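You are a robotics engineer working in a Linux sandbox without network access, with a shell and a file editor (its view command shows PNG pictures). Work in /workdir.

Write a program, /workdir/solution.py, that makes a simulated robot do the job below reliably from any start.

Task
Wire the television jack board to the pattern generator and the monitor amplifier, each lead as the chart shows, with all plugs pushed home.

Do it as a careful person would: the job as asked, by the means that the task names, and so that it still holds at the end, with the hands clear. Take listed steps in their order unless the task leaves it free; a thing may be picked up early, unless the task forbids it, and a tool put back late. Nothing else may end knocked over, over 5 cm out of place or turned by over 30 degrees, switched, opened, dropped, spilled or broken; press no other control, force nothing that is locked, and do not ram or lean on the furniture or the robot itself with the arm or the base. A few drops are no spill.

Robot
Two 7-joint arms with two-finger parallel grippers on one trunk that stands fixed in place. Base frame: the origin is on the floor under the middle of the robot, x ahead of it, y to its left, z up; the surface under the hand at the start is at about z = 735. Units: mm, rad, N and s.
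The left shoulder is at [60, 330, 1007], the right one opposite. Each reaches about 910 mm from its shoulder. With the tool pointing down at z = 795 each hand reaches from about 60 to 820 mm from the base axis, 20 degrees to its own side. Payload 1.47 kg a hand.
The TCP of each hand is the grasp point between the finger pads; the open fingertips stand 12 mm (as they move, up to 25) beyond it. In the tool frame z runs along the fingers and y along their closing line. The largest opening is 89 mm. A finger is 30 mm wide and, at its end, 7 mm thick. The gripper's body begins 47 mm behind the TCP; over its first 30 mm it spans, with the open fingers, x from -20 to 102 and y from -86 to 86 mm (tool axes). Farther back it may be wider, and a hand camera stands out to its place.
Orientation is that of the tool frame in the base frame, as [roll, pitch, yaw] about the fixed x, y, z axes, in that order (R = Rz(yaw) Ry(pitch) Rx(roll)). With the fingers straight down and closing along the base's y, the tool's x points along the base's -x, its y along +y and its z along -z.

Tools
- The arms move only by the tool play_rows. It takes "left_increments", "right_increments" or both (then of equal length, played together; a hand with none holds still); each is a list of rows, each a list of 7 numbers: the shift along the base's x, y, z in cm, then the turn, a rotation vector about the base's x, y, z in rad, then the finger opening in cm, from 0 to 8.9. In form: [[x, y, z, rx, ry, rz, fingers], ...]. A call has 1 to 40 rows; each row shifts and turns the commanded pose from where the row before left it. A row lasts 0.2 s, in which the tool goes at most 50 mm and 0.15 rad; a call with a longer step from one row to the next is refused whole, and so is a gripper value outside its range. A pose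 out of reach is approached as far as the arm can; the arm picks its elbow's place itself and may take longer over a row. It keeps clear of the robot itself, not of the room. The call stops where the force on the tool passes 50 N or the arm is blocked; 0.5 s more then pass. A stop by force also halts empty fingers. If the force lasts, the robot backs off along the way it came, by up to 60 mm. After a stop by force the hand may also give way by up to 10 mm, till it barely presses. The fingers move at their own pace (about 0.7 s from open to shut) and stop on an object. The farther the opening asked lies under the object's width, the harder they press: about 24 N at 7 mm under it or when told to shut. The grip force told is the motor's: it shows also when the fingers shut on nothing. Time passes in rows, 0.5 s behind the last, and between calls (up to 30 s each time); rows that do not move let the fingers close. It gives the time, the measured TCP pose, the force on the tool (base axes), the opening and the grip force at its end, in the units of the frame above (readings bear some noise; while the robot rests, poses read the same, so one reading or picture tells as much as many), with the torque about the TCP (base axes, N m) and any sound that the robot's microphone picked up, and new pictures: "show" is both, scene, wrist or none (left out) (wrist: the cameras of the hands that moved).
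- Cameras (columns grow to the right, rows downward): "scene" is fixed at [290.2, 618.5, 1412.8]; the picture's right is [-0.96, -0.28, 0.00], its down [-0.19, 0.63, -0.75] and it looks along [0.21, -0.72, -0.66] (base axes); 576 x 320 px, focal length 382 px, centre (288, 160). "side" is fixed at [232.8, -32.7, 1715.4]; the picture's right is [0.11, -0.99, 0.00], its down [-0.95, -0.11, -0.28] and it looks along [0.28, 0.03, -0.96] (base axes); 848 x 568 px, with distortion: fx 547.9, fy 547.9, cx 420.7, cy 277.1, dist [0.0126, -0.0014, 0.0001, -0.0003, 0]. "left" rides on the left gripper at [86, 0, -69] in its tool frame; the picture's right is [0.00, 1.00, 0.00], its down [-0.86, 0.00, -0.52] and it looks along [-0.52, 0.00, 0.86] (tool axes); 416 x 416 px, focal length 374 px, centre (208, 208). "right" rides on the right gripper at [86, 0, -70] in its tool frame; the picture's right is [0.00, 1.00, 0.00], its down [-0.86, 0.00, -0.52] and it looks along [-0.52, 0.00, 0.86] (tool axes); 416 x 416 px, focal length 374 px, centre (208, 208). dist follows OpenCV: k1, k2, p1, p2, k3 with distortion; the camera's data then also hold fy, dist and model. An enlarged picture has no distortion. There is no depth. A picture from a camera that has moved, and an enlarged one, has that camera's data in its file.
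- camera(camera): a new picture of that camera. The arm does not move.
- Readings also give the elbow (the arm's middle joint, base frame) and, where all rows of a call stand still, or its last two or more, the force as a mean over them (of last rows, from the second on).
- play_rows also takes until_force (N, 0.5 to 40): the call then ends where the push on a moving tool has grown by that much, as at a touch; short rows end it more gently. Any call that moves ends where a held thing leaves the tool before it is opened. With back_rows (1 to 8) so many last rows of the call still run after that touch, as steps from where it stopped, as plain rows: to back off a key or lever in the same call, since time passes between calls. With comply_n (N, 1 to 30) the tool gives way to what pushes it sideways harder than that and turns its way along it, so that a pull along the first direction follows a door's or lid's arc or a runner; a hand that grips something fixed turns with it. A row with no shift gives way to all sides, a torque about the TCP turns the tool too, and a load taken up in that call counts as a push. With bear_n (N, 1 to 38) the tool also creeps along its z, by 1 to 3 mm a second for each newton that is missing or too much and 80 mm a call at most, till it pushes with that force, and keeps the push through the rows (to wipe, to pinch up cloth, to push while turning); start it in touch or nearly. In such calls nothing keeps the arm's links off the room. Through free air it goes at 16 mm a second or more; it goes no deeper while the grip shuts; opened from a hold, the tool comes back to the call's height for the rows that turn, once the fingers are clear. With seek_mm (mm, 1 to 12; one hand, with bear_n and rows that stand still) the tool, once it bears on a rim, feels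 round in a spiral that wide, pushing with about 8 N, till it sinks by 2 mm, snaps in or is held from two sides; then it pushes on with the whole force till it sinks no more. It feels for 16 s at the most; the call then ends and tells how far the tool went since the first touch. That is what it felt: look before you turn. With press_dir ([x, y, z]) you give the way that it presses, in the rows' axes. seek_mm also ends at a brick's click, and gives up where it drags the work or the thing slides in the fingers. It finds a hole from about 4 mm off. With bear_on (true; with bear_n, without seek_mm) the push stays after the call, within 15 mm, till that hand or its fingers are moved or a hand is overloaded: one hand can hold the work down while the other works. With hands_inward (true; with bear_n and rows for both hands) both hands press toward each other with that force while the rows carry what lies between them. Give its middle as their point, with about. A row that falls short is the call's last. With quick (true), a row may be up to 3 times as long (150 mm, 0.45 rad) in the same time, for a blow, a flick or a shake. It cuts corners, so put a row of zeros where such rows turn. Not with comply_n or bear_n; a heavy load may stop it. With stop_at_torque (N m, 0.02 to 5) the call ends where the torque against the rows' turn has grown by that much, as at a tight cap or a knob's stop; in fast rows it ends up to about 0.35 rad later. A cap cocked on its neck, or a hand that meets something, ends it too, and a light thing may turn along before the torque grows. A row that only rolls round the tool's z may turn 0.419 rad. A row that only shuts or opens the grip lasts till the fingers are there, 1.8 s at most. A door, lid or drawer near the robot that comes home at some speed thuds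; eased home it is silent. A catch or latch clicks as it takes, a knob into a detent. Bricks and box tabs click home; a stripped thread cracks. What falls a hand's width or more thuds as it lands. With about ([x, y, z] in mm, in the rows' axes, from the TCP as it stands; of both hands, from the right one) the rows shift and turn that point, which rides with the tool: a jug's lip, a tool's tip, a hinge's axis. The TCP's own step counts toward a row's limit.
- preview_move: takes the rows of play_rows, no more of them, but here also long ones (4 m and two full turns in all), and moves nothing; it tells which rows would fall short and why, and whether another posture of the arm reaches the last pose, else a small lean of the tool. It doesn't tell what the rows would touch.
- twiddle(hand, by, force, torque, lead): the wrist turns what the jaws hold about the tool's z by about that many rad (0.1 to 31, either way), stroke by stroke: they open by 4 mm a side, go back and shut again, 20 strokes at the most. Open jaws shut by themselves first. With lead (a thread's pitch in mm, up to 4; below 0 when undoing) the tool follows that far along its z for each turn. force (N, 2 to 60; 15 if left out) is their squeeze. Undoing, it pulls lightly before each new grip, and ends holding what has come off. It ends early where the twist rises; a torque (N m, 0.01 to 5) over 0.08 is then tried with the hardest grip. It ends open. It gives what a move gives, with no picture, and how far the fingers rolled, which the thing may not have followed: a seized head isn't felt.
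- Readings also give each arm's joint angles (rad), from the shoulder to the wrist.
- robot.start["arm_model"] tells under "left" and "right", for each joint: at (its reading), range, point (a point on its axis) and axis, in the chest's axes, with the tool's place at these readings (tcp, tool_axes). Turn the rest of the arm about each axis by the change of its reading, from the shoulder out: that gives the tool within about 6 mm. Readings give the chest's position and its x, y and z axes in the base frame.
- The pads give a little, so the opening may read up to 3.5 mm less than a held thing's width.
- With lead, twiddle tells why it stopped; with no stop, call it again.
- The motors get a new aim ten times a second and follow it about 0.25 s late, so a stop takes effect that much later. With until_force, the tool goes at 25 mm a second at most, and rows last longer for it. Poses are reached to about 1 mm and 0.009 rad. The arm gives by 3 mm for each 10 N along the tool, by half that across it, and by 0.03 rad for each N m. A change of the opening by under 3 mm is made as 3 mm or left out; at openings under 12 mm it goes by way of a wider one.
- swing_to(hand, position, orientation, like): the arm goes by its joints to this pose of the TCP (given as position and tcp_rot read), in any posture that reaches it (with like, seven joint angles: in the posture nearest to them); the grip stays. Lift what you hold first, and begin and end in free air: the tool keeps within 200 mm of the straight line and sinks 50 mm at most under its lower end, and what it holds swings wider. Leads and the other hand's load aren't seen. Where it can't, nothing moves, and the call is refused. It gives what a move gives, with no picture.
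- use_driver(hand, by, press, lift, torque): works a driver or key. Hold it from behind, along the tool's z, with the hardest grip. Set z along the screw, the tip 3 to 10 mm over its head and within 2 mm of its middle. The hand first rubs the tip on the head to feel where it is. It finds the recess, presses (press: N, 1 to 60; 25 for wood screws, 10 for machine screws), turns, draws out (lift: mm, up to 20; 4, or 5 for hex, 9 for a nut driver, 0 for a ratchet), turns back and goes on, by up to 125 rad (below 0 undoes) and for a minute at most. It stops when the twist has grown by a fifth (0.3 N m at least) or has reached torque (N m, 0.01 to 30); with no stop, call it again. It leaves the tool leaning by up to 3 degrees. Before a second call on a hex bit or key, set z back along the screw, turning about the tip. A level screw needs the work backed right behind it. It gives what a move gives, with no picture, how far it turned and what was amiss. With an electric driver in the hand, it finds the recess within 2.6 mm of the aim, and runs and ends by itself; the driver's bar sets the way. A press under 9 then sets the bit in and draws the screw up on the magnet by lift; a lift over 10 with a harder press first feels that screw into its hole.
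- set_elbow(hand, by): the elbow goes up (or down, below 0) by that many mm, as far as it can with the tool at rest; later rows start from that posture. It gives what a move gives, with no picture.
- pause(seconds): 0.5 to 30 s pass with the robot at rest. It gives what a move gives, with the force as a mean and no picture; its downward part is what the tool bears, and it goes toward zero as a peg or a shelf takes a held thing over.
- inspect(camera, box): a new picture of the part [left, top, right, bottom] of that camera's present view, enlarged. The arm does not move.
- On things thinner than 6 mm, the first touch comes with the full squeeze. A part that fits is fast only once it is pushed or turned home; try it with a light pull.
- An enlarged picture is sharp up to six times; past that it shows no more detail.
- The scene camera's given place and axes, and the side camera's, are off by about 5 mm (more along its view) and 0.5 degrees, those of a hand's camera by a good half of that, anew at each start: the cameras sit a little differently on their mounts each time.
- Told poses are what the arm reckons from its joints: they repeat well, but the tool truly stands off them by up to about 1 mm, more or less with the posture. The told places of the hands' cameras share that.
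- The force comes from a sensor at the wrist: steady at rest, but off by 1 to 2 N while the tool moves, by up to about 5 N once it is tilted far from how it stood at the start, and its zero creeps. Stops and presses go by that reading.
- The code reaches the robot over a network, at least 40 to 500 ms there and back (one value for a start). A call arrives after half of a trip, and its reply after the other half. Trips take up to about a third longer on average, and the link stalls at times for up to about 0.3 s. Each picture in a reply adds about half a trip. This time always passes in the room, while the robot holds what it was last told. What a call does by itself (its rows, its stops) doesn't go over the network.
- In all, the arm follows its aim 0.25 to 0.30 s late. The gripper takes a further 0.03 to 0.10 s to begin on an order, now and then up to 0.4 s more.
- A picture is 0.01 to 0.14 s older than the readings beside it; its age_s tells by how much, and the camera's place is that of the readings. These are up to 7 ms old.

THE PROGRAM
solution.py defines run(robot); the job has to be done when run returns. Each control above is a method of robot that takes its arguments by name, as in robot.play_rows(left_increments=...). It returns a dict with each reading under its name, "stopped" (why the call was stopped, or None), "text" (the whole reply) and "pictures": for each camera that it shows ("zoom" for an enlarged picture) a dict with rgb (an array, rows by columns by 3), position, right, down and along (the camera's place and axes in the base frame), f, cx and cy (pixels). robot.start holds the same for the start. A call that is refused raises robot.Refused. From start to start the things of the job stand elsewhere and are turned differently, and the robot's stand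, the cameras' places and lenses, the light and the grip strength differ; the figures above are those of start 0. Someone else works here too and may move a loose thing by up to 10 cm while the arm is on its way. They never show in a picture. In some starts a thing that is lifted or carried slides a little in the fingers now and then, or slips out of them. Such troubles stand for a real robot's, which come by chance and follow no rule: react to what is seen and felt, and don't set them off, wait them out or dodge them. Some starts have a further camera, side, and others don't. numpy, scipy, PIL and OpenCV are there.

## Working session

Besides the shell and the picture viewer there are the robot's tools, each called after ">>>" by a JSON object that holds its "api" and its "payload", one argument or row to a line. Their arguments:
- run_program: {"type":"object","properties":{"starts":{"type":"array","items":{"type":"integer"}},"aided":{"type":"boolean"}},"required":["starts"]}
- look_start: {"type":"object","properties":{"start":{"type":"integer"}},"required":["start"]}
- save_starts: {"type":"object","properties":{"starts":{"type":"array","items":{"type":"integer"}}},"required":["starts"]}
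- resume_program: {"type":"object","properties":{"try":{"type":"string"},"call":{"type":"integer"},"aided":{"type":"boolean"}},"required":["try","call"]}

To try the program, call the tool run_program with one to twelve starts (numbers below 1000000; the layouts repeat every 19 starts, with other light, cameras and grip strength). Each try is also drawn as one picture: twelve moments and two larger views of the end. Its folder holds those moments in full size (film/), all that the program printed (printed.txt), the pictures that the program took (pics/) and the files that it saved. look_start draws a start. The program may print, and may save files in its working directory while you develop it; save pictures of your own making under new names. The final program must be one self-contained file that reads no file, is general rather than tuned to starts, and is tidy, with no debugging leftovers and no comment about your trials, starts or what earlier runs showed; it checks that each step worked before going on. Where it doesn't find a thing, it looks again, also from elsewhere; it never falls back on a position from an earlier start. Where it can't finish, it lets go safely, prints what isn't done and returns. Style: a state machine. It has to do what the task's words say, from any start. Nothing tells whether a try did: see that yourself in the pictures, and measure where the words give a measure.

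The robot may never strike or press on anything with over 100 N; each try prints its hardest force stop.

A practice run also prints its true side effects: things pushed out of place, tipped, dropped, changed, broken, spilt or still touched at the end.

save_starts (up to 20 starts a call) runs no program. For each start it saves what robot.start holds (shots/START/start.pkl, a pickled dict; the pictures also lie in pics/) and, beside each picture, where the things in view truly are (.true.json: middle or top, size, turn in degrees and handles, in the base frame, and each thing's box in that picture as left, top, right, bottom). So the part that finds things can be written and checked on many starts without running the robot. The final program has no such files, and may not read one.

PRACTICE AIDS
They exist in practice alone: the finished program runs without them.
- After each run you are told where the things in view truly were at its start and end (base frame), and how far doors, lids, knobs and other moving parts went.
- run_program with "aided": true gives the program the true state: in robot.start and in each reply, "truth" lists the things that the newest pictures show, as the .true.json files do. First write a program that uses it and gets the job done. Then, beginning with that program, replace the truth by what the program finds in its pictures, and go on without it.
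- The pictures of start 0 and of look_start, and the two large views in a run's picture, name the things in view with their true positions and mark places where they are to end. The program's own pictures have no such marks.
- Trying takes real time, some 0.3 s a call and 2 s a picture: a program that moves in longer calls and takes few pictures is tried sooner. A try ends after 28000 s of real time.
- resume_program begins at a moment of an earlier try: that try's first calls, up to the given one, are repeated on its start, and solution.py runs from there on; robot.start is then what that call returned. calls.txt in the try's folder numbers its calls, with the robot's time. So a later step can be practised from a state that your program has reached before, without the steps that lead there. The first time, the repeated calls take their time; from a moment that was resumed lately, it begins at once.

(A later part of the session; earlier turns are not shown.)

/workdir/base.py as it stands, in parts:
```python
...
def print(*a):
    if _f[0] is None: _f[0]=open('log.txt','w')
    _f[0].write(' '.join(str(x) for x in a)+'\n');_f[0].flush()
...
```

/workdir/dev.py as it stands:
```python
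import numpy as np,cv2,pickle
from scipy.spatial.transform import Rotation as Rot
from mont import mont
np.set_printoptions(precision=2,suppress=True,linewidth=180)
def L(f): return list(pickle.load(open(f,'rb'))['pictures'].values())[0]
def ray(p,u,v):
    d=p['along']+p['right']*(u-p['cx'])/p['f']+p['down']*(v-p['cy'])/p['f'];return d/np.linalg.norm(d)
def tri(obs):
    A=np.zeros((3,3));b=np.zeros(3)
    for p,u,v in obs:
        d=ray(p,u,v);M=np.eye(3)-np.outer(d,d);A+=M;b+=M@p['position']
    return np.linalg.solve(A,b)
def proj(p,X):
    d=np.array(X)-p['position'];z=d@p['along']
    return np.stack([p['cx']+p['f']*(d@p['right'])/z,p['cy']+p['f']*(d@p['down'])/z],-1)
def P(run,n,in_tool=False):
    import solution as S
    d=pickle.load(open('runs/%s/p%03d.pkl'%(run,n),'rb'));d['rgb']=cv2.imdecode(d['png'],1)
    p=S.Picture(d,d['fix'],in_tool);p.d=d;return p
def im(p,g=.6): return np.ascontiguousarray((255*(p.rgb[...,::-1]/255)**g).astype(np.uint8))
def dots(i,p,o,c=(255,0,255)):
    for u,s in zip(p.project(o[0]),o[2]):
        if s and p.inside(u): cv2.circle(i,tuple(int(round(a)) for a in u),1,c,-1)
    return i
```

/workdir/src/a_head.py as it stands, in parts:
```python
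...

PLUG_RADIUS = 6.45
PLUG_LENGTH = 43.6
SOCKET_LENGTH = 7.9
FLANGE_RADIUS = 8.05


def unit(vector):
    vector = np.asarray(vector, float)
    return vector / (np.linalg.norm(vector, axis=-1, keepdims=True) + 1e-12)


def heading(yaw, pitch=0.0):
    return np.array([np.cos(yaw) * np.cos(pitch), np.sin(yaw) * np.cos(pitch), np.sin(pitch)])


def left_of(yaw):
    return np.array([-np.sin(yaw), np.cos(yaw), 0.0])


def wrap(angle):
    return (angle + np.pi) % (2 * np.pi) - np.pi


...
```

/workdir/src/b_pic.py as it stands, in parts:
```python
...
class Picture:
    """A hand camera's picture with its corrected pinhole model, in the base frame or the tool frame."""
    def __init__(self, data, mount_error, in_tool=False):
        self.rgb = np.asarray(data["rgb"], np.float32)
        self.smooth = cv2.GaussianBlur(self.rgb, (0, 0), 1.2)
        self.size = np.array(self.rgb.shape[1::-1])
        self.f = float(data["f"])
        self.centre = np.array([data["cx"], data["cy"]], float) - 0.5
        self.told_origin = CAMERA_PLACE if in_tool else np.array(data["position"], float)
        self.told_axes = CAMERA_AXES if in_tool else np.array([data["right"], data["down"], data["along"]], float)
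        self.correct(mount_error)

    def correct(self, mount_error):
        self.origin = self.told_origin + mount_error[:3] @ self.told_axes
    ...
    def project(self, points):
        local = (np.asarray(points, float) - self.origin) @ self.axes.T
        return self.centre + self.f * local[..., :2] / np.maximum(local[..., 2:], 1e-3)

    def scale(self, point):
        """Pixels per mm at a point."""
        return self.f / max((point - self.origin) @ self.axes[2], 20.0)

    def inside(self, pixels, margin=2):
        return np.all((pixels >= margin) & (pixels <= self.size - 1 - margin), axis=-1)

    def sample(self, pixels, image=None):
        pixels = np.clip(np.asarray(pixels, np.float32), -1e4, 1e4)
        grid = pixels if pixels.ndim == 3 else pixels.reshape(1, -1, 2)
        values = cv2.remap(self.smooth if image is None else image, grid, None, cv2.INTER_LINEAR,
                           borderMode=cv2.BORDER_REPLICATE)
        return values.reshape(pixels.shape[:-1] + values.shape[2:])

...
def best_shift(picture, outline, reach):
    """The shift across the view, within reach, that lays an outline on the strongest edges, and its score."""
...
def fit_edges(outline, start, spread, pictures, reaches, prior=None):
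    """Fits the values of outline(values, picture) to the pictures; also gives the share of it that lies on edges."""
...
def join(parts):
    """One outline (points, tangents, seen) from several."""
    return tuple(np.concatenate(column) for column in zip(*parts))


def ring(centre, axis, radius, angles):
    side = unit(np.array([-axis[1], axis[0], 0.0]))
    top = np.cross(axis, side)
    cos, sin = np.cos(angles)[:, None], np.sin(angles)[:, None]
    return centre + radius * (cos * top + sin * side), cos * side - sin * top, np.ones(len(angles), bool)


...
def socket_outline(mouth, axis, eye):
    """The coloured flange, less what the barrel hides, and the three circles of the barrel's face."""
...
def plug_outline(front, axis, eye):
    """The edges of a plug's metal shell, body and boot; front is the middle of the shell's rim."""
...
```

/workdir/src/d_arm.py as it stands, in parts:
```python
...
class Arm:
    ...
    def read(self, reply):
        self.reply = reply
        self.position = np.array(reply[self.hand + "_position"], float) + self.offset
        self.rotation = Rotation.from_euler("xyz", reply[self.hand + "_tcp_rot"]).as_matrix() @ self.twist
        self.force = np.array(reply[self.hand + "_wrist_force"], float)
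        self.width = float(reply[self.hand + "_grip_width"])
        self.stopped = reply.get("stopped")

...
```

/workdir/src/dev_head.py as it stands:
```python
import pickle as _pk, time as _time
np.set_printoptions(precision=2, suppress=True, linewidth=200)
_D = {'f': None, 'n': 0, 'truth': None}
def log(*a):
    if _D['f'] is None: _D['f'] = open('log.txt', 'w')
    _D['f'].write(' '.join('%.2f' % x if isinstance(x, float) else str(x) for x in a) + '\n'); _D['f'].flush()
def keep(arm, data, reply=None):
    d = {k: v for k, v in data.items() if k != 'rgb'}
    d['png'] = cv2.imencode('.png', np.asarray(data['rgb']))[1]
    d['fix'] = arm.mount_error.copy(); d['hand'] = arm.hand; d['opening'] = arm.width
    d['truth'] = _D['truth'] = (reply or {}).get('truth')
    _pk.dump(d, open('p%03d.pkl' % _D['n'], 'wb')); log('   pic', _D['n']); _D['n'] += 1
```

```bash
cd /workdir; python3 - <<'E'
s=open('src/a_head.py').read()
s=s.replace('''PLUG_RADIUS = 6.45
PLUG_LENGTH = 43.6
SOCKET_LENGTH = 7.9
FLANGE_RADIUS = 8.05
''','''# Phono plugs and sockets. Places on a plug count back from the rim of its metal shell.
PLUG_RADIUS = 6.45
PLUG_LENGTH = 43.6
BODY_MIDDLE = 19.0
GRIP_PLACE = 24.0
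SOCKET_LENGTH = 7.9
FLANGE_RADIUS = 8.05
HOME_DEPTH = 7.0
BOARD_PITCH, BOX_PITCH = 28.0, 32.0
SOCKET_HEIGHT = 42.0
ROUGH_SOCKET_Z = 785.0

# Hue of each lead against the mat, as log(red / green) and log(blue / green). White is a bright grey.
HUES = {"yellow": (0.32, -1.58), "red": (1.37, -0.05), "green": (-0.76, -0.49), "grey": (0.15, 0.13),
        "blue": (-0.34, 0.86), "wood": (0.36, -0.22)}
LEADS = ("yellow", "white", "red", "green", "grey", "blue")
SIGNALS = {"yellow": "VIDEO", "white": "L", "red": "R"}

ARM_REACH = 700.0
''')
open('src/a_head.py','w').write(s)
s=open('src/b_pic.py').read()
s=s.replace('''    def scale(self, point):''','''    def on_level(self, pixel, height):
        """Where the ray through a pixel meets a level plane."""
        ray = np.append((np.asarray(pixel, float) - self.centre) / self.f, 1.0) @ self.axes
        return self.origin + ray * (height - self.origin[2]) / min(ray[2], -1e-3)

    def scale(self, point):''')
s=s.replace('''        self.correct(mount_error)

    def correct''','''        self.hidden = np.zeros(self.rgb.shape[:2], np.float32)
        self.correct(mount_error)

    def correct''')
open('src/b_pic.py','w').write(s)
E
cat > src/c_see.py <<'E'


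# ---------------------------------------------------------------- sockets

class SocketRow:
    """Three sockets side by side. middle is the mouth of the middle one, yaw the way that a plug goes in."""

    def __init__(self, middle, yaw, pitch, rings):
        self.middle, self.yaw, self.pitch = np.array(middle, float), float(yaw), pitch
        self.rings = rings
        self.panel_shade = 0.0

    def mouth(self, slot):
        return self.middle + slot * self.pitch * left_of(self.yaw)

    def outline(self, values, picture, filled=()):
        parts = []
        for slot in (-1, 0, 1):
            mouth = values[:3] + slot * self.pitch * left_of(values[3])
            points, tangents, seen = socket_outline(mouth, heading(values[3]), picture.origin)
            parts.append((points, tangents, seen & (points[:, 2] > mouth[2] + 4.2) if slot in filled else seen))
        return join(parts)

    def fitted(self, pictures, reach, depths=(0.0,), turns=(0.0,), filled=()):
        """This row fitted to pictures, and how well it fits. The first picture is searched for it."""
        ray = unit(self.middle - pictures[0].origin)
        starts = [np.append(self.middle + depth * ray, self.yaw + turn) for depth in depths for turn in turns]
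        trials = [(best_shift(pictures[0], self.outline(start, pictures[0], filled), reach), start) for start in starts]
        (shift, _), start = max(trials, key=lambda trial: trial[0][1])
        values, quality = fit_edges(lambda trial, picture: self.outline(trial, picture, filled),
                                    start + np.append(shift, 0.0), [8, 8, 8, 0.1], pictures, [1.5, 1.0, 0.7, 0.5, 0.3])
        return SocketRow(values[:3], values[3], self.pitch, self.rings), quality

    def flange_colour(self, picture, slot, radius=6.6):
        points = ring(self.mouth(slot) + SOCKET_LENGTH * heading(self.yaw), heading(self.yaw), radius,
                      np.linspace(-1.5, 1.5, 15))[0]
        return np.median(picture.sample(picture.project(points)), axis=0) + 6.0


def ring_colour(rgb):
    red, blue = np.log(rgb[0] / rgb[1]), np.log(rgb[2] / rgb[1])
    return "red" if red > 0.65 else "yellow" if blue < -0.65 else "white"


def round_spots(picture, strength, height):
    """Places on a level plane where a strength image has a lone spot of a flange's size."""
    peaks = (strength == cv2.dilate(strength, np.ones((9, 9), np.uint8))) & (strength > 0.25)
    spots = []
    for row, column in np.argwhere(peaks):
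        place = picture.on_level((column, row), height)
        around = ring(place, heading(0.0), 16.0, np.linspace(0, 2 * np.pi, 24, endpoint=False))[0]
        if picture.sample(picture.project(around), strength).max() < 0.7 * strength[row, column]:
            spots.append(place)
    return spots


def guess_socket_rows(picture):
    """Rows that a wide picture suggests: a red, a yellow and a white spot in line at a socket's pitch."""
    red, green, blue = np.log(picture.rgb + 12.0).transpose(2, 0, 1)
    maps = [np.clip(red - np.maximum(green, blue) - 0.3, 0, 1), np.clip(green - blue - abs(red - green) - 0.2, 0, 1)]
    reds, yellows = (round_spots(picture, cv2.GaussianBlur(image, (0, 0), 3.0), ROUGH_SOCKET_Z) for image in maps)
    rows = []
    for red_spot, yellow_spot in itertools.product(reds, yellows):
        for white_spot in ((red_spot + yellow_spot) / 2, 2 * red_spot - yellow_spot, 2 * yellow_spot - red_spot):
            spots = sorted(zip((red_spot, yellow_spot, white_spot), ("red", "yellow", "white")), key=lambda s: s[0][1])
            span = spots[2][0] - spots[0][0]
            yaw, pitch = np.arctan2(-span[0], span[1]), np.linalg.norm(span) / 2
            white, yellow = picture.sample(picture.project([white_spot, yellow_spot])) + 6.0
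            if 23 < pitch < 38 and abs(yaw) < 0.7 and ring_colour(white) == "white" and white[1] > 0.7 * yellow[1]:
                rings = {colour: slot for slot, (_, colour) in zip((-1, 0, 1), spots)}
                rows.append(SocketRow(spots[1][0] - 6.0 * heading(yaw), yaw, pitch, rings))
    return rows


def confirm_socket_row(guess, picture):
    """The guessed row fitted to an enlarged picture, or None where that shows no such sockets."""
    fits = []
    for pitch in (BOARD_PITCH, BOX_PITCH):
        middle = picture.origin + (guess.middle - picture.origin) * pitch / guess.pitch
        depths = np.linalg.norm(middle - picture.origin) * np.linspace(-0.06, 0.06, 5)
        row = SocketRow(middle, guess.yaw, pitch, guess.rings)
        row, _ = row.fitted([picture], 8.0, depths, np.linspace(-0.12, 0.12, 5))
        fits.append(row.fitted([picture], 2.0))
    row, quality = max(fits, key=lambda fit: fit[1])
    log('row', guess.middle, guess.pitch, '->', row.middle, row.yaw, row.pitch, [round(f[1], 2) for f in fits])  # DEV
    if quality < 0.45 or any(ring_colour(row.flange_colour(picture, slot)) != name for name, slot in row.rings.items()):
        return None
    white = row.rings["white"]
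    row.panel_shade = row.flange_colour(picture, white, 11.0)[1] / row.flange_colour(picture, white)[1]
    return row


def name_socket_rows(rows):
    """Tells the rows apart: the board has the two close-set ones, inputs on the left; the generator is the pale box."""
    board = sorted((row for row in rows if row.pitch == BOARD_PITCH), key=lambda row: -row.middle[1])
    boxes = sorted((row for row in rows if row.pitch == BOX_PITCH), key=lambda row: -row.panel_shade)
    if len(board) != 2 or len(boxes) != 2:
        return None
    return {"GENERATOR": boxes[0], "AV IN": board[0], "AV OUT": board[1], "MONITOR": boxes[1]}


# ---------------------------------------------------------------- leads on the mat

class Plug:
    """A plug by the middle of its body and the way that it points."""

    def __init__(self, colour, middle, yaw, pitch=0.0, score=0.0):
        self.colour, self.middle, self.yaw = colour, np.array(middle, float), wrap(float(yaw))
        self.pitch, self.score = float(pitch), score

    def at(self, place):
        return self.middle + (BODY_MIDDLE - place) * heading(self.yaw, self.pitch)


def patch(along, across):
    """Sample points on both sides of an axis."""
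    return np.array([(a, side * b) for a in along for b in across for side in (-1, 1)], float)


def laid_out(points, middle, yaw):
    """Sample points (along, across) placed at one or many middles."""
    return np.asarray(middle)[..., None, :2] + points @ np.array([heading(yaw)[:2], left_of(yaw)[:2]])


class TopView:
    """The mat from above at a millimetre a cell: how much of each cell has each lead's colour."""

    BODY = patch(range(-8, 9, 4), (1.5, 4.2))
    BOOT = np.vstack([patch((-13, -17), (2.5,)), patch((-21,), (1.2,))])
    CORD = patch((-28, -33), (0.3,))
    BESIDE = np.vstack([patch(range(-8, 9, 8), (9.5,)), patch((-18, -23), (6.8,)), patch((-29,), (5.5,))])
    SHELL = patch((13, 17), (2.0,))
    AHEAD = patch((23, 28, 33), (1.2,))

    def __init__(self, pictures, centre, half, height):
        self.corner, self.height = np.asarray(centre[:2]) - half, height
        x, y = np.meshgrid(*(self.corner[k] + np.arange(2 * half[k]) for k in (0, 1)))
        self.cells = np.stack([x, y, np.full_like(x, height)], axis=-1)
        self.shares = {name: np.zeros(x.shape, np.float32) for name in LEADS + ("mat",)}
        nearest = np.full(x.shape, np.inf)
        for picture in pictures:
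            pixels = picture.project(self.cells)
            seen = picture.inside(pixels) & (picture.sample(pixels, picture.hidden) == 0)
            blur = max(0.6, 0.5 * picture.scale(np.append(centre[:2], height)))
            shares = self.classify(picture.sample(pixels, cv2.GaussianBlur(picture.rgb, (0, 0), blur)), seen)
            distance = np.where(seen, np.abs(pixels - picture.size / 2).max(axis=-1), np.inf)
            for name, share in shares.items():
                self.shares[name][distance < nearest] = share[distance < nearest]
            nearest = np.minimum(nearest, distance)
        self.shares["lead"] = sum(self.shares[name] for name in LEADS)

    @staticmethod
    def classify(rgb, seen):
        logs = np.log(rgb + 6.0)
        hue, light = logs[..., ::2] - logs[..., 1:2], logs[..., 1]
        mat = seen & (np.abs(hue - [-0.15, -0.2]).max(axis=-1) < 0.16)
        if mat.sum() < 200:
            return {}
        hue = hue - np.median(hue[mat], axis=0)
        mat = (seen & (np.linalg.norm(hue, axis=-1) < 0.08)).astype(np.float32)
        weight = cv2.blur(mat, (61, 61)) + 1e-4
        hue = hue - cv2.blur(hue * mat[..., None], (61, 61)) / weight[..., None]
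        light = light - (cv2.blur(light * mat, (61, 61)) + 1e-4 * np.median(light[seen])) / weight
        known = np.array(list(HUES.values()))
        kind = np.argmax(hue @ unit(known).T, axis=-1)
        amount = (hue * known[kind]).sum(axis=-1) / (known[kind] ** 2).sum(axis=-1)
        shares = {name: (kind == k) * np.clip((amount - 0.25) / 0.4, 0, 1) for k, name in enumerate(HUES)}
        neutral = shares["grey"] * (amount < 2.5) * (light > -1.0)
        shares["white"] = neutral * np.clip((light - 0.08) / 0.12, 0, 1)
        shares["grey"] = neutral - shares["white"]
        shares["mat"] = 1 - sum(shares.values()) - (light <= -1.0)
        del shares["wood"]
        return shares

    def share(self, name, points):
        grid = (points - self.corner).astype(np.float32)
        values = cv2.remap(self.shares[name], grid.reshape(-1, grid.shape[-2], 2), None, cv2.INTER_LINEAR)
        return values.reshape(grid.shape[:-1])

    def plug_score(self, colour, middles, yaw):
        def mean(points, name=colour):
            return self.share(name, laid_out(points, middles, yaw)).mean(axis=-1)

        def filled(points):
            return 0.6 * mean(points) + 0.4 * mean(points, "lead")

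        shell = 0.1 * (mean(self.SHELL, "lead") - 1) if colour == "grey" else -0.25 * mean(self.SHELL)
        return (0.65 * filled(self.BODY) + 0.25 * filled(self.BOOT) + 0.1 * filled(self.CORD)
                - 0.6 * mean(self.BESIDE) - 0.25 * mean(self.AHEAD) + shell)

    def plugs(self, colour, allowed):
        """The plugs of a colour whose middles lie where allowed(points) holds, the clearest first."""
        thick = cv2.GaussianBlur(self.shares[colour], (0, 0), 4.0)
        peaks = (thick == cv2.dilate(thick, np.ones((13, 13), np.uint8))) & (thick > 0.45)
        shifts = np.array(list(itertools.product(np.arange(-10.5, 11, 1.5), repeat=2)))
        found = []
        for peak in self.cells[peaks]:
            if not allowed(peak):
                continue
            yaws = np.arange(-np.pi, np.pi, np.pi / 30)
            scores = np.array([self.plug_score(colour, peak[:2] + shifts, yaw) for yaw in yaws])
            turn, shift = np.unravel_index(np.argmax(scores), scores.shape)
            found.append(Plug(colour, peak + np.append(shifts[shift], 0.0), yaws[turn], score=scores.max()))
        plugs = []
        for plug in sorted(found, key=lambda plug: -plug.score):
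            if plug.score > 0.62 and all(gap_to_plug(plug.middle, other) > 9 for other in plugs):
                plugs.append(plug)
        return plugs

    def follow_cord(self, plug, length):
        """Places along the cord behind a plug, 4 mm apart, each with the yaw that leads on to the plug."""
        place, yaw = plug.at(PLUG_LENGTH), plug.yaw
        behind = patch((-3, -6, -9, -13), (0.6,))
        path = []
        for _ in range(int(length / 4)):
            turns = np.linspace(-0.45, 0.45, 13)
            shares = np.array([self.share(plug.colour, laid_out(behind, place, yaw + turn)).mean() for turn in turns])
            if shares.max() < 0.2:
                break
            yaw += turns[np.argmax(shares - 0.3 * np.abs(turns))]
            place = place - 4 * heading(yaw)
            path.append((place, yaw))
        return path


def gap_to_segment(points, a, b):
    """Distance seen from above."""
    offset, span = np.asarray(points)[..., :2] - a[:2], b[:2] - a[:2]
    share = np.clip(offset @ span / (span @ span), 0, 1)
    return np.linalg.norm(offset - share[..., None] * span, axis=-1)


def gap_to_plug(points, plug):
    return gap_to_segment(points, plug.at(0.0), plug.at(PLUG_LENGTH))


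def plug_pose_outline(values, picture, frame=np.eye(3)):
    axis = frame @ heading(values[3], values[4])
    return plug_outline(values[:3] + BODY_MIDDLE * axis, axis, picture.origin)


def fit_lying_plug(plug, pictures):
    """A plug that was seen from above, fitted to close pictures from two sides, and how well it fits."""
    start = np.append(plug.middle, [plug.yaw, 0.0])
    matrix, target = np.zeros((3, 3)), np.zeros(3)
    for picture in pictures:
        seen_at = plug.middle + best_shift(picture, plug_pose_outline(start, picture), 4.5)[0]
        ray = unit(seen_at - picture.origin)
        across = np.eye(3) - np.outer(ray, ray)
        matrix, target = matrix + across, target + across @ seen_at
    start[:3] = np.linalg.solve(matrix + 0.002 * np.eye(3), target + 0.002 * plug.middle)
    values, quality = fit_edges(plug_pose_outline, start, [3, 3, 3, 0.1, 0.1], pictures, [1.5, 1.0, 0.7, 0.5, 0.35])
    return Plug(plug.colour, values[:3], values[3], values[4]), quality
E
cat > t_find.py <<'E'
from dev import *
import solution as S,json,time
for s in range(20):
    d=pickle.load(open('shots/%d/start.pkl'%s,'rb'))
    th={}
    for c in ('side','scene','left','right'):
        for t in json.load(open('shots/%d/pics/000_%s.true.json'%(s,c)))['things']: th[t['name'],tuple(t['centre'])]=t
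    pl=[(k[0].split()[0],np.array(k[1])) for k in th if 'plug' in k[0]]
    pl+=[('blue',c-[0,108,0]) for n,c in pl if n=='white']
    o=np.mean([c for n,c in pl],0)
    pics=[S.Picture(d['pictures'][h],np.zeros(6)) for h in ('left','right')]
    t=time.time()
    out=' '.join('(%d %d %.0f %.0f)'%(*(r.middle-o)[:2],r.yaw*57,r.pitch) for p in pics for r in S.guess_socket_rows(p))
    tv=S.TopView(pics,o-[90,0,0],np.array([170,420]),752)
    f=[p for c in S.LEADS for p in tv.plugs(c,lambda q:q[0]<o[0]+50)]
    e=[min(np.linalg.norm(p.middle-c) for n,c in pl if n==p.colour) for p in f]
    print(s,out,'|',len(f),'err %.1f yaw %.0f score %.2f'%(max(e),max(abs(p.yaw) for p in f)*57,min(p.score for p in f)),'%.1fs'%(time.time()-t))
E
cat src/a_head.py src/dev_head.py src/b_pic.py src/c_see.py src/d_arm.py > solution.py; python3 t_find.py
```

```text
0 (61 -40 -0 28) (63 54 -0 27) (67 48 -0 29) (68 -191 -0 33) (69 -52 -0 29) (69 -49 1 26) | 12 err 5.1 yaw 0 score 0.93 0.6s
1 (63 52 1 29) (64 48 -0 24) (64 190 1 32) (65 -191 -0 31) (64 53 4 25) (65 -48 3 27) | 12 err 3.2 yaw 0 score 0.97 0.6s
2 (70 -196 -0 32) (71 -52 2 26) | 13 err 57.0 yaw 179 score 0.77 0.7s
3 (61 -43 -0 28) (63 -47 -4 23) (63 51 -0 24) (63 -48 2 32) (64 -52 -0 27) (63 -198 -0 32) (63 -189 -2 32) | 12 err 4.0 yaw 0 score 0.93 0.6s
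4 (64 52 -0 28) (65 48 2 32) (67 -196 -0 31) (68 -50 3 25) | 12 err 4.5 yaw 0 score 0.96 0.6s
5 (70 52 -0 28) (71 49 -2 24) (68 -199 0 32) (68 -192 0 32) (67 -57 1 27) (68 -51 -1 33) (68 -53 3 24) (69 -47 0 29) | 12 err 7.0 yaw 6 score 0.83 0.6s
6 (66 55 -0 28) (66 51 -1 24) (65 -15 -5 35) (67 51 2 33) (67 46 1 28) (68 -192 -3 28) (67 -50 3 27) | 12 err 4.6 yaw 0 score 0.95 0.6s
7 (67 -53 -4 25) (68 46 -2 25) (63 -200 0 32) (64 -191 -2 32) | 12 err 5.3 yaw 0 score 0.92 0.6s
8 (65 49 -0 26) (66 -55 -0 28) (68 -199 -0 27) | 12 err 5.7 yaw 0 score 0.95 0.6s
9 (65 50 -2 27) (61 -197 0 32) (61 -53 3 25) | 12 err 4.7 yaw 0 score 0.92 0.6s
10 (68 53 -2 28) (68 49 -3 24) (69 49 1 33) (70 45 -0 28) (64 -55 2 27) (66 -197 0 30) | 12 err 6.6 yaw 0 score 0.96 0.6s
11 (59 -188 -0 32) (59 -52 1 28) (61 -47 -2 33) (60 -195 -0 32) (59 -47 3 24) (61 -42 -1 28) | 12 err 7.6 yaw 0 score 0.98 0.6s
12 (73 46 2 30) (65 -53 3 28) (67 -48 -1 32) (68 -195 -0 31) (68 -188 -0 33) (66 -49 5 24) (68 -44 -0 28) | 12 err 6.5 yaw 0 score 0.95 0.6s
13 (66 51 -2 27) (67 -191 -3 30) (66 -50 2 26) (65 48 6 24) | 12 err 4.5 yaw 0 score 0.95 0.6s
14 (75 45 -2 27) (64 -50 5 27) (68 -193 0 32) | 12 err 8.8 yaw 0 score 0.96 0.6s
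15 (72 47 -0 28) (71 190 1 33) (64 -194 -3 31) | 12 err 8.2 yaw 0 score 0.94 0.6s
16 (68 52 2 28) (67 -188 -3 32) | 12 err 6.4 yaw 0 score 0.89 0.6s
17 (66 -46 -0 28) (68 -190 -0 31) | 12 err 6.1 yaw 0 score 0.94 0.6s
18 (65 -53 1 28) (66 45 -0 26) (64 -49 3 24) | 12 err 6.9 yaw 0 score 0.95 0.6s
19 (75 50 -2 25) (75 54 -2 28) (67 -197 -0 32) (68 -52 2 27) (69 49 -0 27) | 12 err 11.2 yaw 0 score 0.97 0.6s
```

```bash
cd /workdir && ls && ls src runs && cat src/a_head.py src/dev_head.py src/b_pic.py
```

```text
base.py
dev.py
mont.py
pics
runs
shots
solution.py
src
start0
t_col.py
t_fin.py
t_find.py
t_he.py
t_he2.py
t_log.py
t_plug.py
t_sock.py
v
runs:
002_start0
003_start0
003_start2
003_start5
004_start0
005_start0
006_start0
007_start0

src:
a_head.py
b_pic.py
c_see.py
d_arm.py
dev_head.py
vis0.py
x1.py
x2.py
import itertools

import cv2
import numpy as np
from scipy.spatial.transform import Rotation

UP = np.array([0.0, 0.0, 1.0])
FINGERS_DOWN = np.diag([-1.0, 1.0, -1.0])

# The hand camera's nominal mount in the tool frame; the rows are its right, down and along.
CAMERA_PLACE = np.array([86.24, 0.0, -69.44])
CAMERA_AXES = np.array([[0.0, 1.0, 0.0], [-0.8559, 0.0, -0.51714], [-0.51714, 0.0, 0.8559]])

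# Silhouette edges of one finger: tool x, distance from the pad's face, height against the fingertip.
FINGER_EDGES = np.array([
    [[16.1, 6.89, -20.0], [16.1, 6.89, -5.0]],
    [[15.01, 3.2, -1.0], [15.01, 6.2, -1.0]],
    [[-9.0, 0.0, -0.98], [10.0, 0.0, -0.98]],
    [[-14.53, 0.0, -5.0], [-14.53, 0.0, -13.0]],
    [[7.95, 13.88, -28.0], [7.95, 13.88, -14.0]],
    [[6.0, 11.0, -9.21], [6.0, 13.0, -9.21]]])
# For an opening asked: the gap between the pads, and how far the fingertips stand beyond the TCP.
FINGER_STANCES = {60.0: (59.9, 20.62), 13.0: (13.0, 24.75)}
FINGER_REACH = 24.75

# Phono plugs and sockets. Places on a plug count back from the rim of its metal shell.
PLUG_RADIUS = 6.45
PLUG_LENGTH = 43.6
BODY_MIDDLE = 19.0
GRIP_PLACE = 24.0
SOCKET_LENGTH = 7.9
FLANGE_RADIUS = 8.05
HOME_DEPTH = 7.0
BOARD_PITCH, BOX_PITCH = 28.0, 32.0
SOCKET_HEIGHT = 42.0
ROUGH_SOCKET_Z = 785.0

# Hue of each lead against the mat, as log(red / green) and log(blue / green). White is a bright grey.
HUES = {"yellow": (0.32, -1.58), "red": (1.37, -0.05), "green": (-0.76, -0.49), "grey": (0.15, 0.13),
        "blue": (-0.34, 0.86), "wood": (0.36, -0.22)}
LEADS = ("yellow", "white", "red", "green", "grey", "blue")
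SIGNALS = {"yellow": "VIDEO", "white": "L", "red": "R"}

ARM_REACH = 700.0


def unit(vector):
    vector = np.asarray(vector, float)
    return vector / (np.linalg.norm(vector, axis=-1, keepdims=True) + 1e-12)


def heading(yaw, pitch=0.0):
    return np.array([np.cos(yaw) * np.cos(pitch), np.sin(yaw) * np.cos(pitch), np.sin(pitch)])


def left_of(yaw):
    return np.array([-np.sin(yaw), np.cos(yaw), 0.0])


def wrap(angle):
    return (angle + np.pi) % (2 * np.pi) - np.pi


def tool_rotation(yaw=0.0, tilt=0.0):
    """Fingers down and closing across the heading; a tilt swings the fingertips forward."""
    return Rotation.from_euler("ZY", [yaw, -tilt]).as_matrix() @ FINGERS_DOWN
import pickle as _pk, time as _time
np.set_printoptions(precision=2, suppress=True, linewidth=200)
_D = {'f': None, 'n': 0, 'truth': None}
def log(*a):
    if _D['f'] is None: _D['f'] = open('log.txt', 'w')
    _D['f'].write(' '.join('%.2f' % x if isinstance(x, float) else str(x) for x in a) + '\n'); _D['f'].flush()
def keep(arm, data, reply=None):
    d = {k: v for k, v in data.items() if k != 'rgb'}
    d['png'] = cv2.imencode('.png', np.asarray(data['rgb']))[1]
    d['fix'] = arm.mount_error.copy(); d['hand'] = arm.hand; d['opening'] = arm.width
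    d['truth'] = _D['truth'] = (reply or {}).get('truth')
    _pk.dump(d, open('p%03d.pkl' % _D['n'], 'wb')); log('   pic', _D['n']); _D['n'] += 1


# ---------------------------------------------------------------- pictures and outline fitting

class Picture:
    """A hand camera's picture with its corrected pinhole model, in the base frame or the tool frame."""

    def __init__(self, data, mount_error, in_tool=False):
        self.rgb = np.asarray(data["rgb"], np.float32)
        self.smooth = cv2.GaussianBlur(self.rgb, (0, 0), 1.2)
        self.size = np.array(self.rgb.shape[1::-1])
        self.f = float(data["f"])
        self.centre = np.array([data["cx"], data["cy"]], float) - 0.5
        self.told_origin = CAMERA_PLACE if in_tool else np.array(data["position"], float)
        self.told_axes = CAMERA_AXES if in_tool else np.array([data["right"], data["down"], data["along"]], float)
        self.hidden = np.zeros(self.rgb.shape[:2], np.float32)
        self.correct(mount_error)

    def correct(self, mount_error):
        self.origin = self.told_origin + mount_error[:3] @ self.told_axes
        self.axes = Rotation.from_rotvec(mount_error[3:6]).as_matrix() @ self.told_axes

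    def project(self, points):
        local = (np.asarray(points, float) - self.origin) @ self.axes.T
        return self.centre + self.f * local[..., :2] / np.maximum(local[..., 2:], 1e-3)

    def on_level(self, pixel, height):
        """Where the ray through a pixel meets a level plane."""
        ray = np.append((np.asarray(pixel, float) - self.centre) / self.f, 1.0) @ self.axes
        return self.origin + ray * (height - self.origin[2]) / min(ray[2], -1e-3)

    def scale(self, point):
        """Pixels per mm at a point."""
        return self.f / max((point - self.origin) @ self.axes[2], 20.0)

    def inside(self, pixels, margin=2):
        return np.all((pixels >= margin) & (pixels <= self.size - 1 - margin), axis=-1)

    def sample(self, pixels, image=None):
        pixels = np.clip(np.asarray(pixels, np.float32), -1e4, 1e4)
        grid = pixels if pixels.ndim == 3 else pixels.reshape(1, -1, 2)
        values = cv2.remap(self.smooth if image is None else image, grid, None, cv2.INTER_LINEAR,
                           borderMode=cv2.BORDER_REPLICATE)
        return values.reshape(pixels.shape[:-1] + values.shape[2:])

    def trace(self, points, tangents):
        """An outline's pixels, with its direction and its normal at each."""
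        at = self.project(points)
        along = unit(self.project(points + 0.05 * tangents) - at)
        return at, along, along[:, ::-1] * [1, -1]


def best_shift(picture, outline, reach):
    """The shift across the view, within reach, that lays an outline on the strongest edges, and its score."""
    points, tangents, seen = outline
    at, _, normal = picture.trace(points, tangents)
    seen = seen & picture.inside(at)
    if seen.sum() < 10:
        return np.zeros(3), 0.0
    at, normal = at[seen], normal[seen]
    scale = picture.scale(points.mean(axis=0))
    step = max(max(0.2, reach / 20) * scale, 0.7)
    image = cv2.GaussianBlur(picture.rgb, (0, 0), max(step, 1.0))
    steps = step * np.arange(-int(reach * scale / step), int(reach * scale / step) + 1)
    shifts = np.stack(np.meshgrid(steps, steps), axis=-1).reshape(-1, 1, 2)
    slope = picture.sample(at + shifts + step * normal, image) - picture.sample(at + shifts - step * normal, image)
    score = np.sqrt(np.linalg.norm(slope, axis=2)).mean(axis=1)
    return shifts[np.argmax(score), 0] @ picture.axes[:2] / scale, score.max()


def find_edges(picture, outline, reach):
    """For each point of an outline the nearest clear edge across it: pixel, normal (mm per pixel), weight."""
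    points, tangents, seen = outline
    at, along, normal = picture.trace(points, tangents)
    scale = picture.scale(points.mean(axis=0))
    span = max(reach * scale, 2.5)
    steps = np.arange(-np.ceil(span) - 1, np.ceil(span) + 1.1, 0.5)
    line = at[:, None] + steps[:, None] * normal[:, None]
    profile = sum(picture.sample(line + k * along[:, None]) for k in (-2, 0, 2)) / 3
    slope = np.linalg.norm(profile[:, 2:] - profile[:, :-2], axis=2)
    steps = steps[1:-1]
    peaks = (slope[:, 1:-1] >= slope[:, 2:]) & (slope[:, 1:-1] > slope[:, :-2])
    best = 1 + np.argmax(peaks * np.sqrt(slope[:, 1:-1]) * np.exp(-0.5 * (steps[1:-1] / span) ** 2), axis=1)
    low, top, high = (slope[np.arange(len(at)), best + k] for k in (-1, 0, 1))
    offset = steps[best] + 0.25 * np.clip((low - high) / np.minimum(low - 2 * top + high, -1e-6), -1, 1)
    seen = seen & picture.inside(at, 4)
    weight = seen * peaks.any(axis=1) * np.clip((top - 1.0) / 4.0, 0, 1)
    return at + offset[:, None] * normal, normal / scale, weight, seen


def fit_edges(outline, start, spread, pictures, reaches, prior=None):
    """Fits the values of outline(values, picture) to the pictures; also gives the share of it that lies on edges."""
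    values, spread = np.array(start, float), np.array(spread, float)
    prior = values.copy() if prior is None else np.array(prior, float)
    for reach in reaches:
        edges = [find_edges(picture, outline(values, picture), reach) for picture in pictures]
        weight, seen = (np.concatenate([edge[k] for edge in edges]) for k in (2, 3))

        def misfit(trial):
            return np.concatenate([((picture.project(outline(trial, picture)[0]) - edge[0]) * edge[1]).sum(axis=1)
                                   for picture, edge in zip(pictures, edges)])

        error = misfit(values)
        jacobian = np.stack([(misfit(values + 0.01 * step) - error) / 0.01 for step in np.diag(spread)], axis=1)
        change = np.zeros(len(values))
        for width in reach * np.array([1.0, 0.5, 0.35, 0.35]):
            trust = weight / (1 + ((error + jacobian @ change) / width) ** 2) ** 2 / 0.15 ** 2
            change = -np.linalg.solve(jacobian.T @ (jacobian * trust[:, None]) + np.eye(len(values)),
                                      jacobian.T @ (trust * error) + (values - prior) / spread)
        values = values + change * spread
        error = error + jacobian @ change
    return values, np.sum((np.abs(error) < 0.22) & (weight > 0.1)) / max(seen.sum(), 1)


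def join(parts):
    """One outline (points, tangents, seen) from several."""
    return tuple(np.concatenate(column) for column in zip(*parts))


def ring(centre, axis, radius, angles):
    side = unit(np.array([-axis[1], axis[0], 0.0]))
    top = np.cross(axis, side)
    cos, sin = np.cos(angles)[:, None], np.sin(angles)[:, None]
    return centre + radius * (cos * top + sin * side), cos * side - sin * top, np.ones(len(angles), bool)


def finger_outline(gap, reach, side):
    ends = (FINGER_EDGES + [0.0, gap / 2, reach]) * [1, side, 1]
    return join([(np.linspace(a, b, 10), np.tile(unit(b - a), (10, 1)), np.ones(10, bool)) for a, b in ends])


def socket_outline(mouth, axis, eye):
    """The coloured flange, less what the barrel hides, and the three circles of the barrel's face."""
    angles = np.linspace(0, 2 * np.pi, 56, endpoint=False)
    points, tangents, _ = ring(mouth + SOCKET_LENGTH * axis, axis, FLANGE_RADIUS, angles)
    rays = eye - points
    crossing = points - rays * (SOCKET_LENGTH / (rays @ axis))[:, None]
    flange = points, tangents, np.linalg.norm(crossing - mouth, axis=1) > 5.2
    return join([flange] + [ring(mouth, axis, radius, angles[::2]) for radius in (4.12, 3.0, 1.72)])


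def plug_outline(front, axis, eye):
    """The edges of a plug's metal shell, body and boot; front is the middle of the shell's rim."""
    ahead = (eye - front) @ axis
    radial = eye - front - ahead * axis
    distance = np.linalg.norm(radial)
    near = radial / distance
    across = np.cross(axis, near)

    def arc(place, radius, half, count):
        angles = np.linspace(-half, half, count)[:, None]
        return (front + place * axis + radius * (np.cos(angles) * near + np.sin(angles) * across),
                np.cos(angles) * across - np.sin(angles) * near, np.ones(count, bool))

    def flanks(a, b, count):
        place, radius = np.linspace(a, b, count).T[:, :, None]
        slope = (b[1] - a[1]) / (b[0] - a[0])
        cos = np.clip((a[1] + slope * (ahead - a[0])) / distance, -0.95, 0.95)
        outward = [cos * near + sign * np.sqrt(1 - cos * cos) * across for sign in (-1, 1)]
        return join([(front + place * axis + radius * out, np.tile(unit(axis + slope * out), (count, 1)),
                      np.ones(count, bool)) for out in outward])

    return join([arc(0.0, 5.35, 1.3, 14), flanks((-1, 5.35), (-6, 5.35), 4), arc(-8.74, 6.13, 1.1, 14),
                 flanks((-11, PLUG_RADIUS), (-28, 6.35), 12), arc(-28.67, 6.35, 1.2, 12),
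                 flanks((-32, 4.69), (-43, 3.0), 10), arc(-PLUG_LENGTH, 2.85, 1.3, 8)])
```

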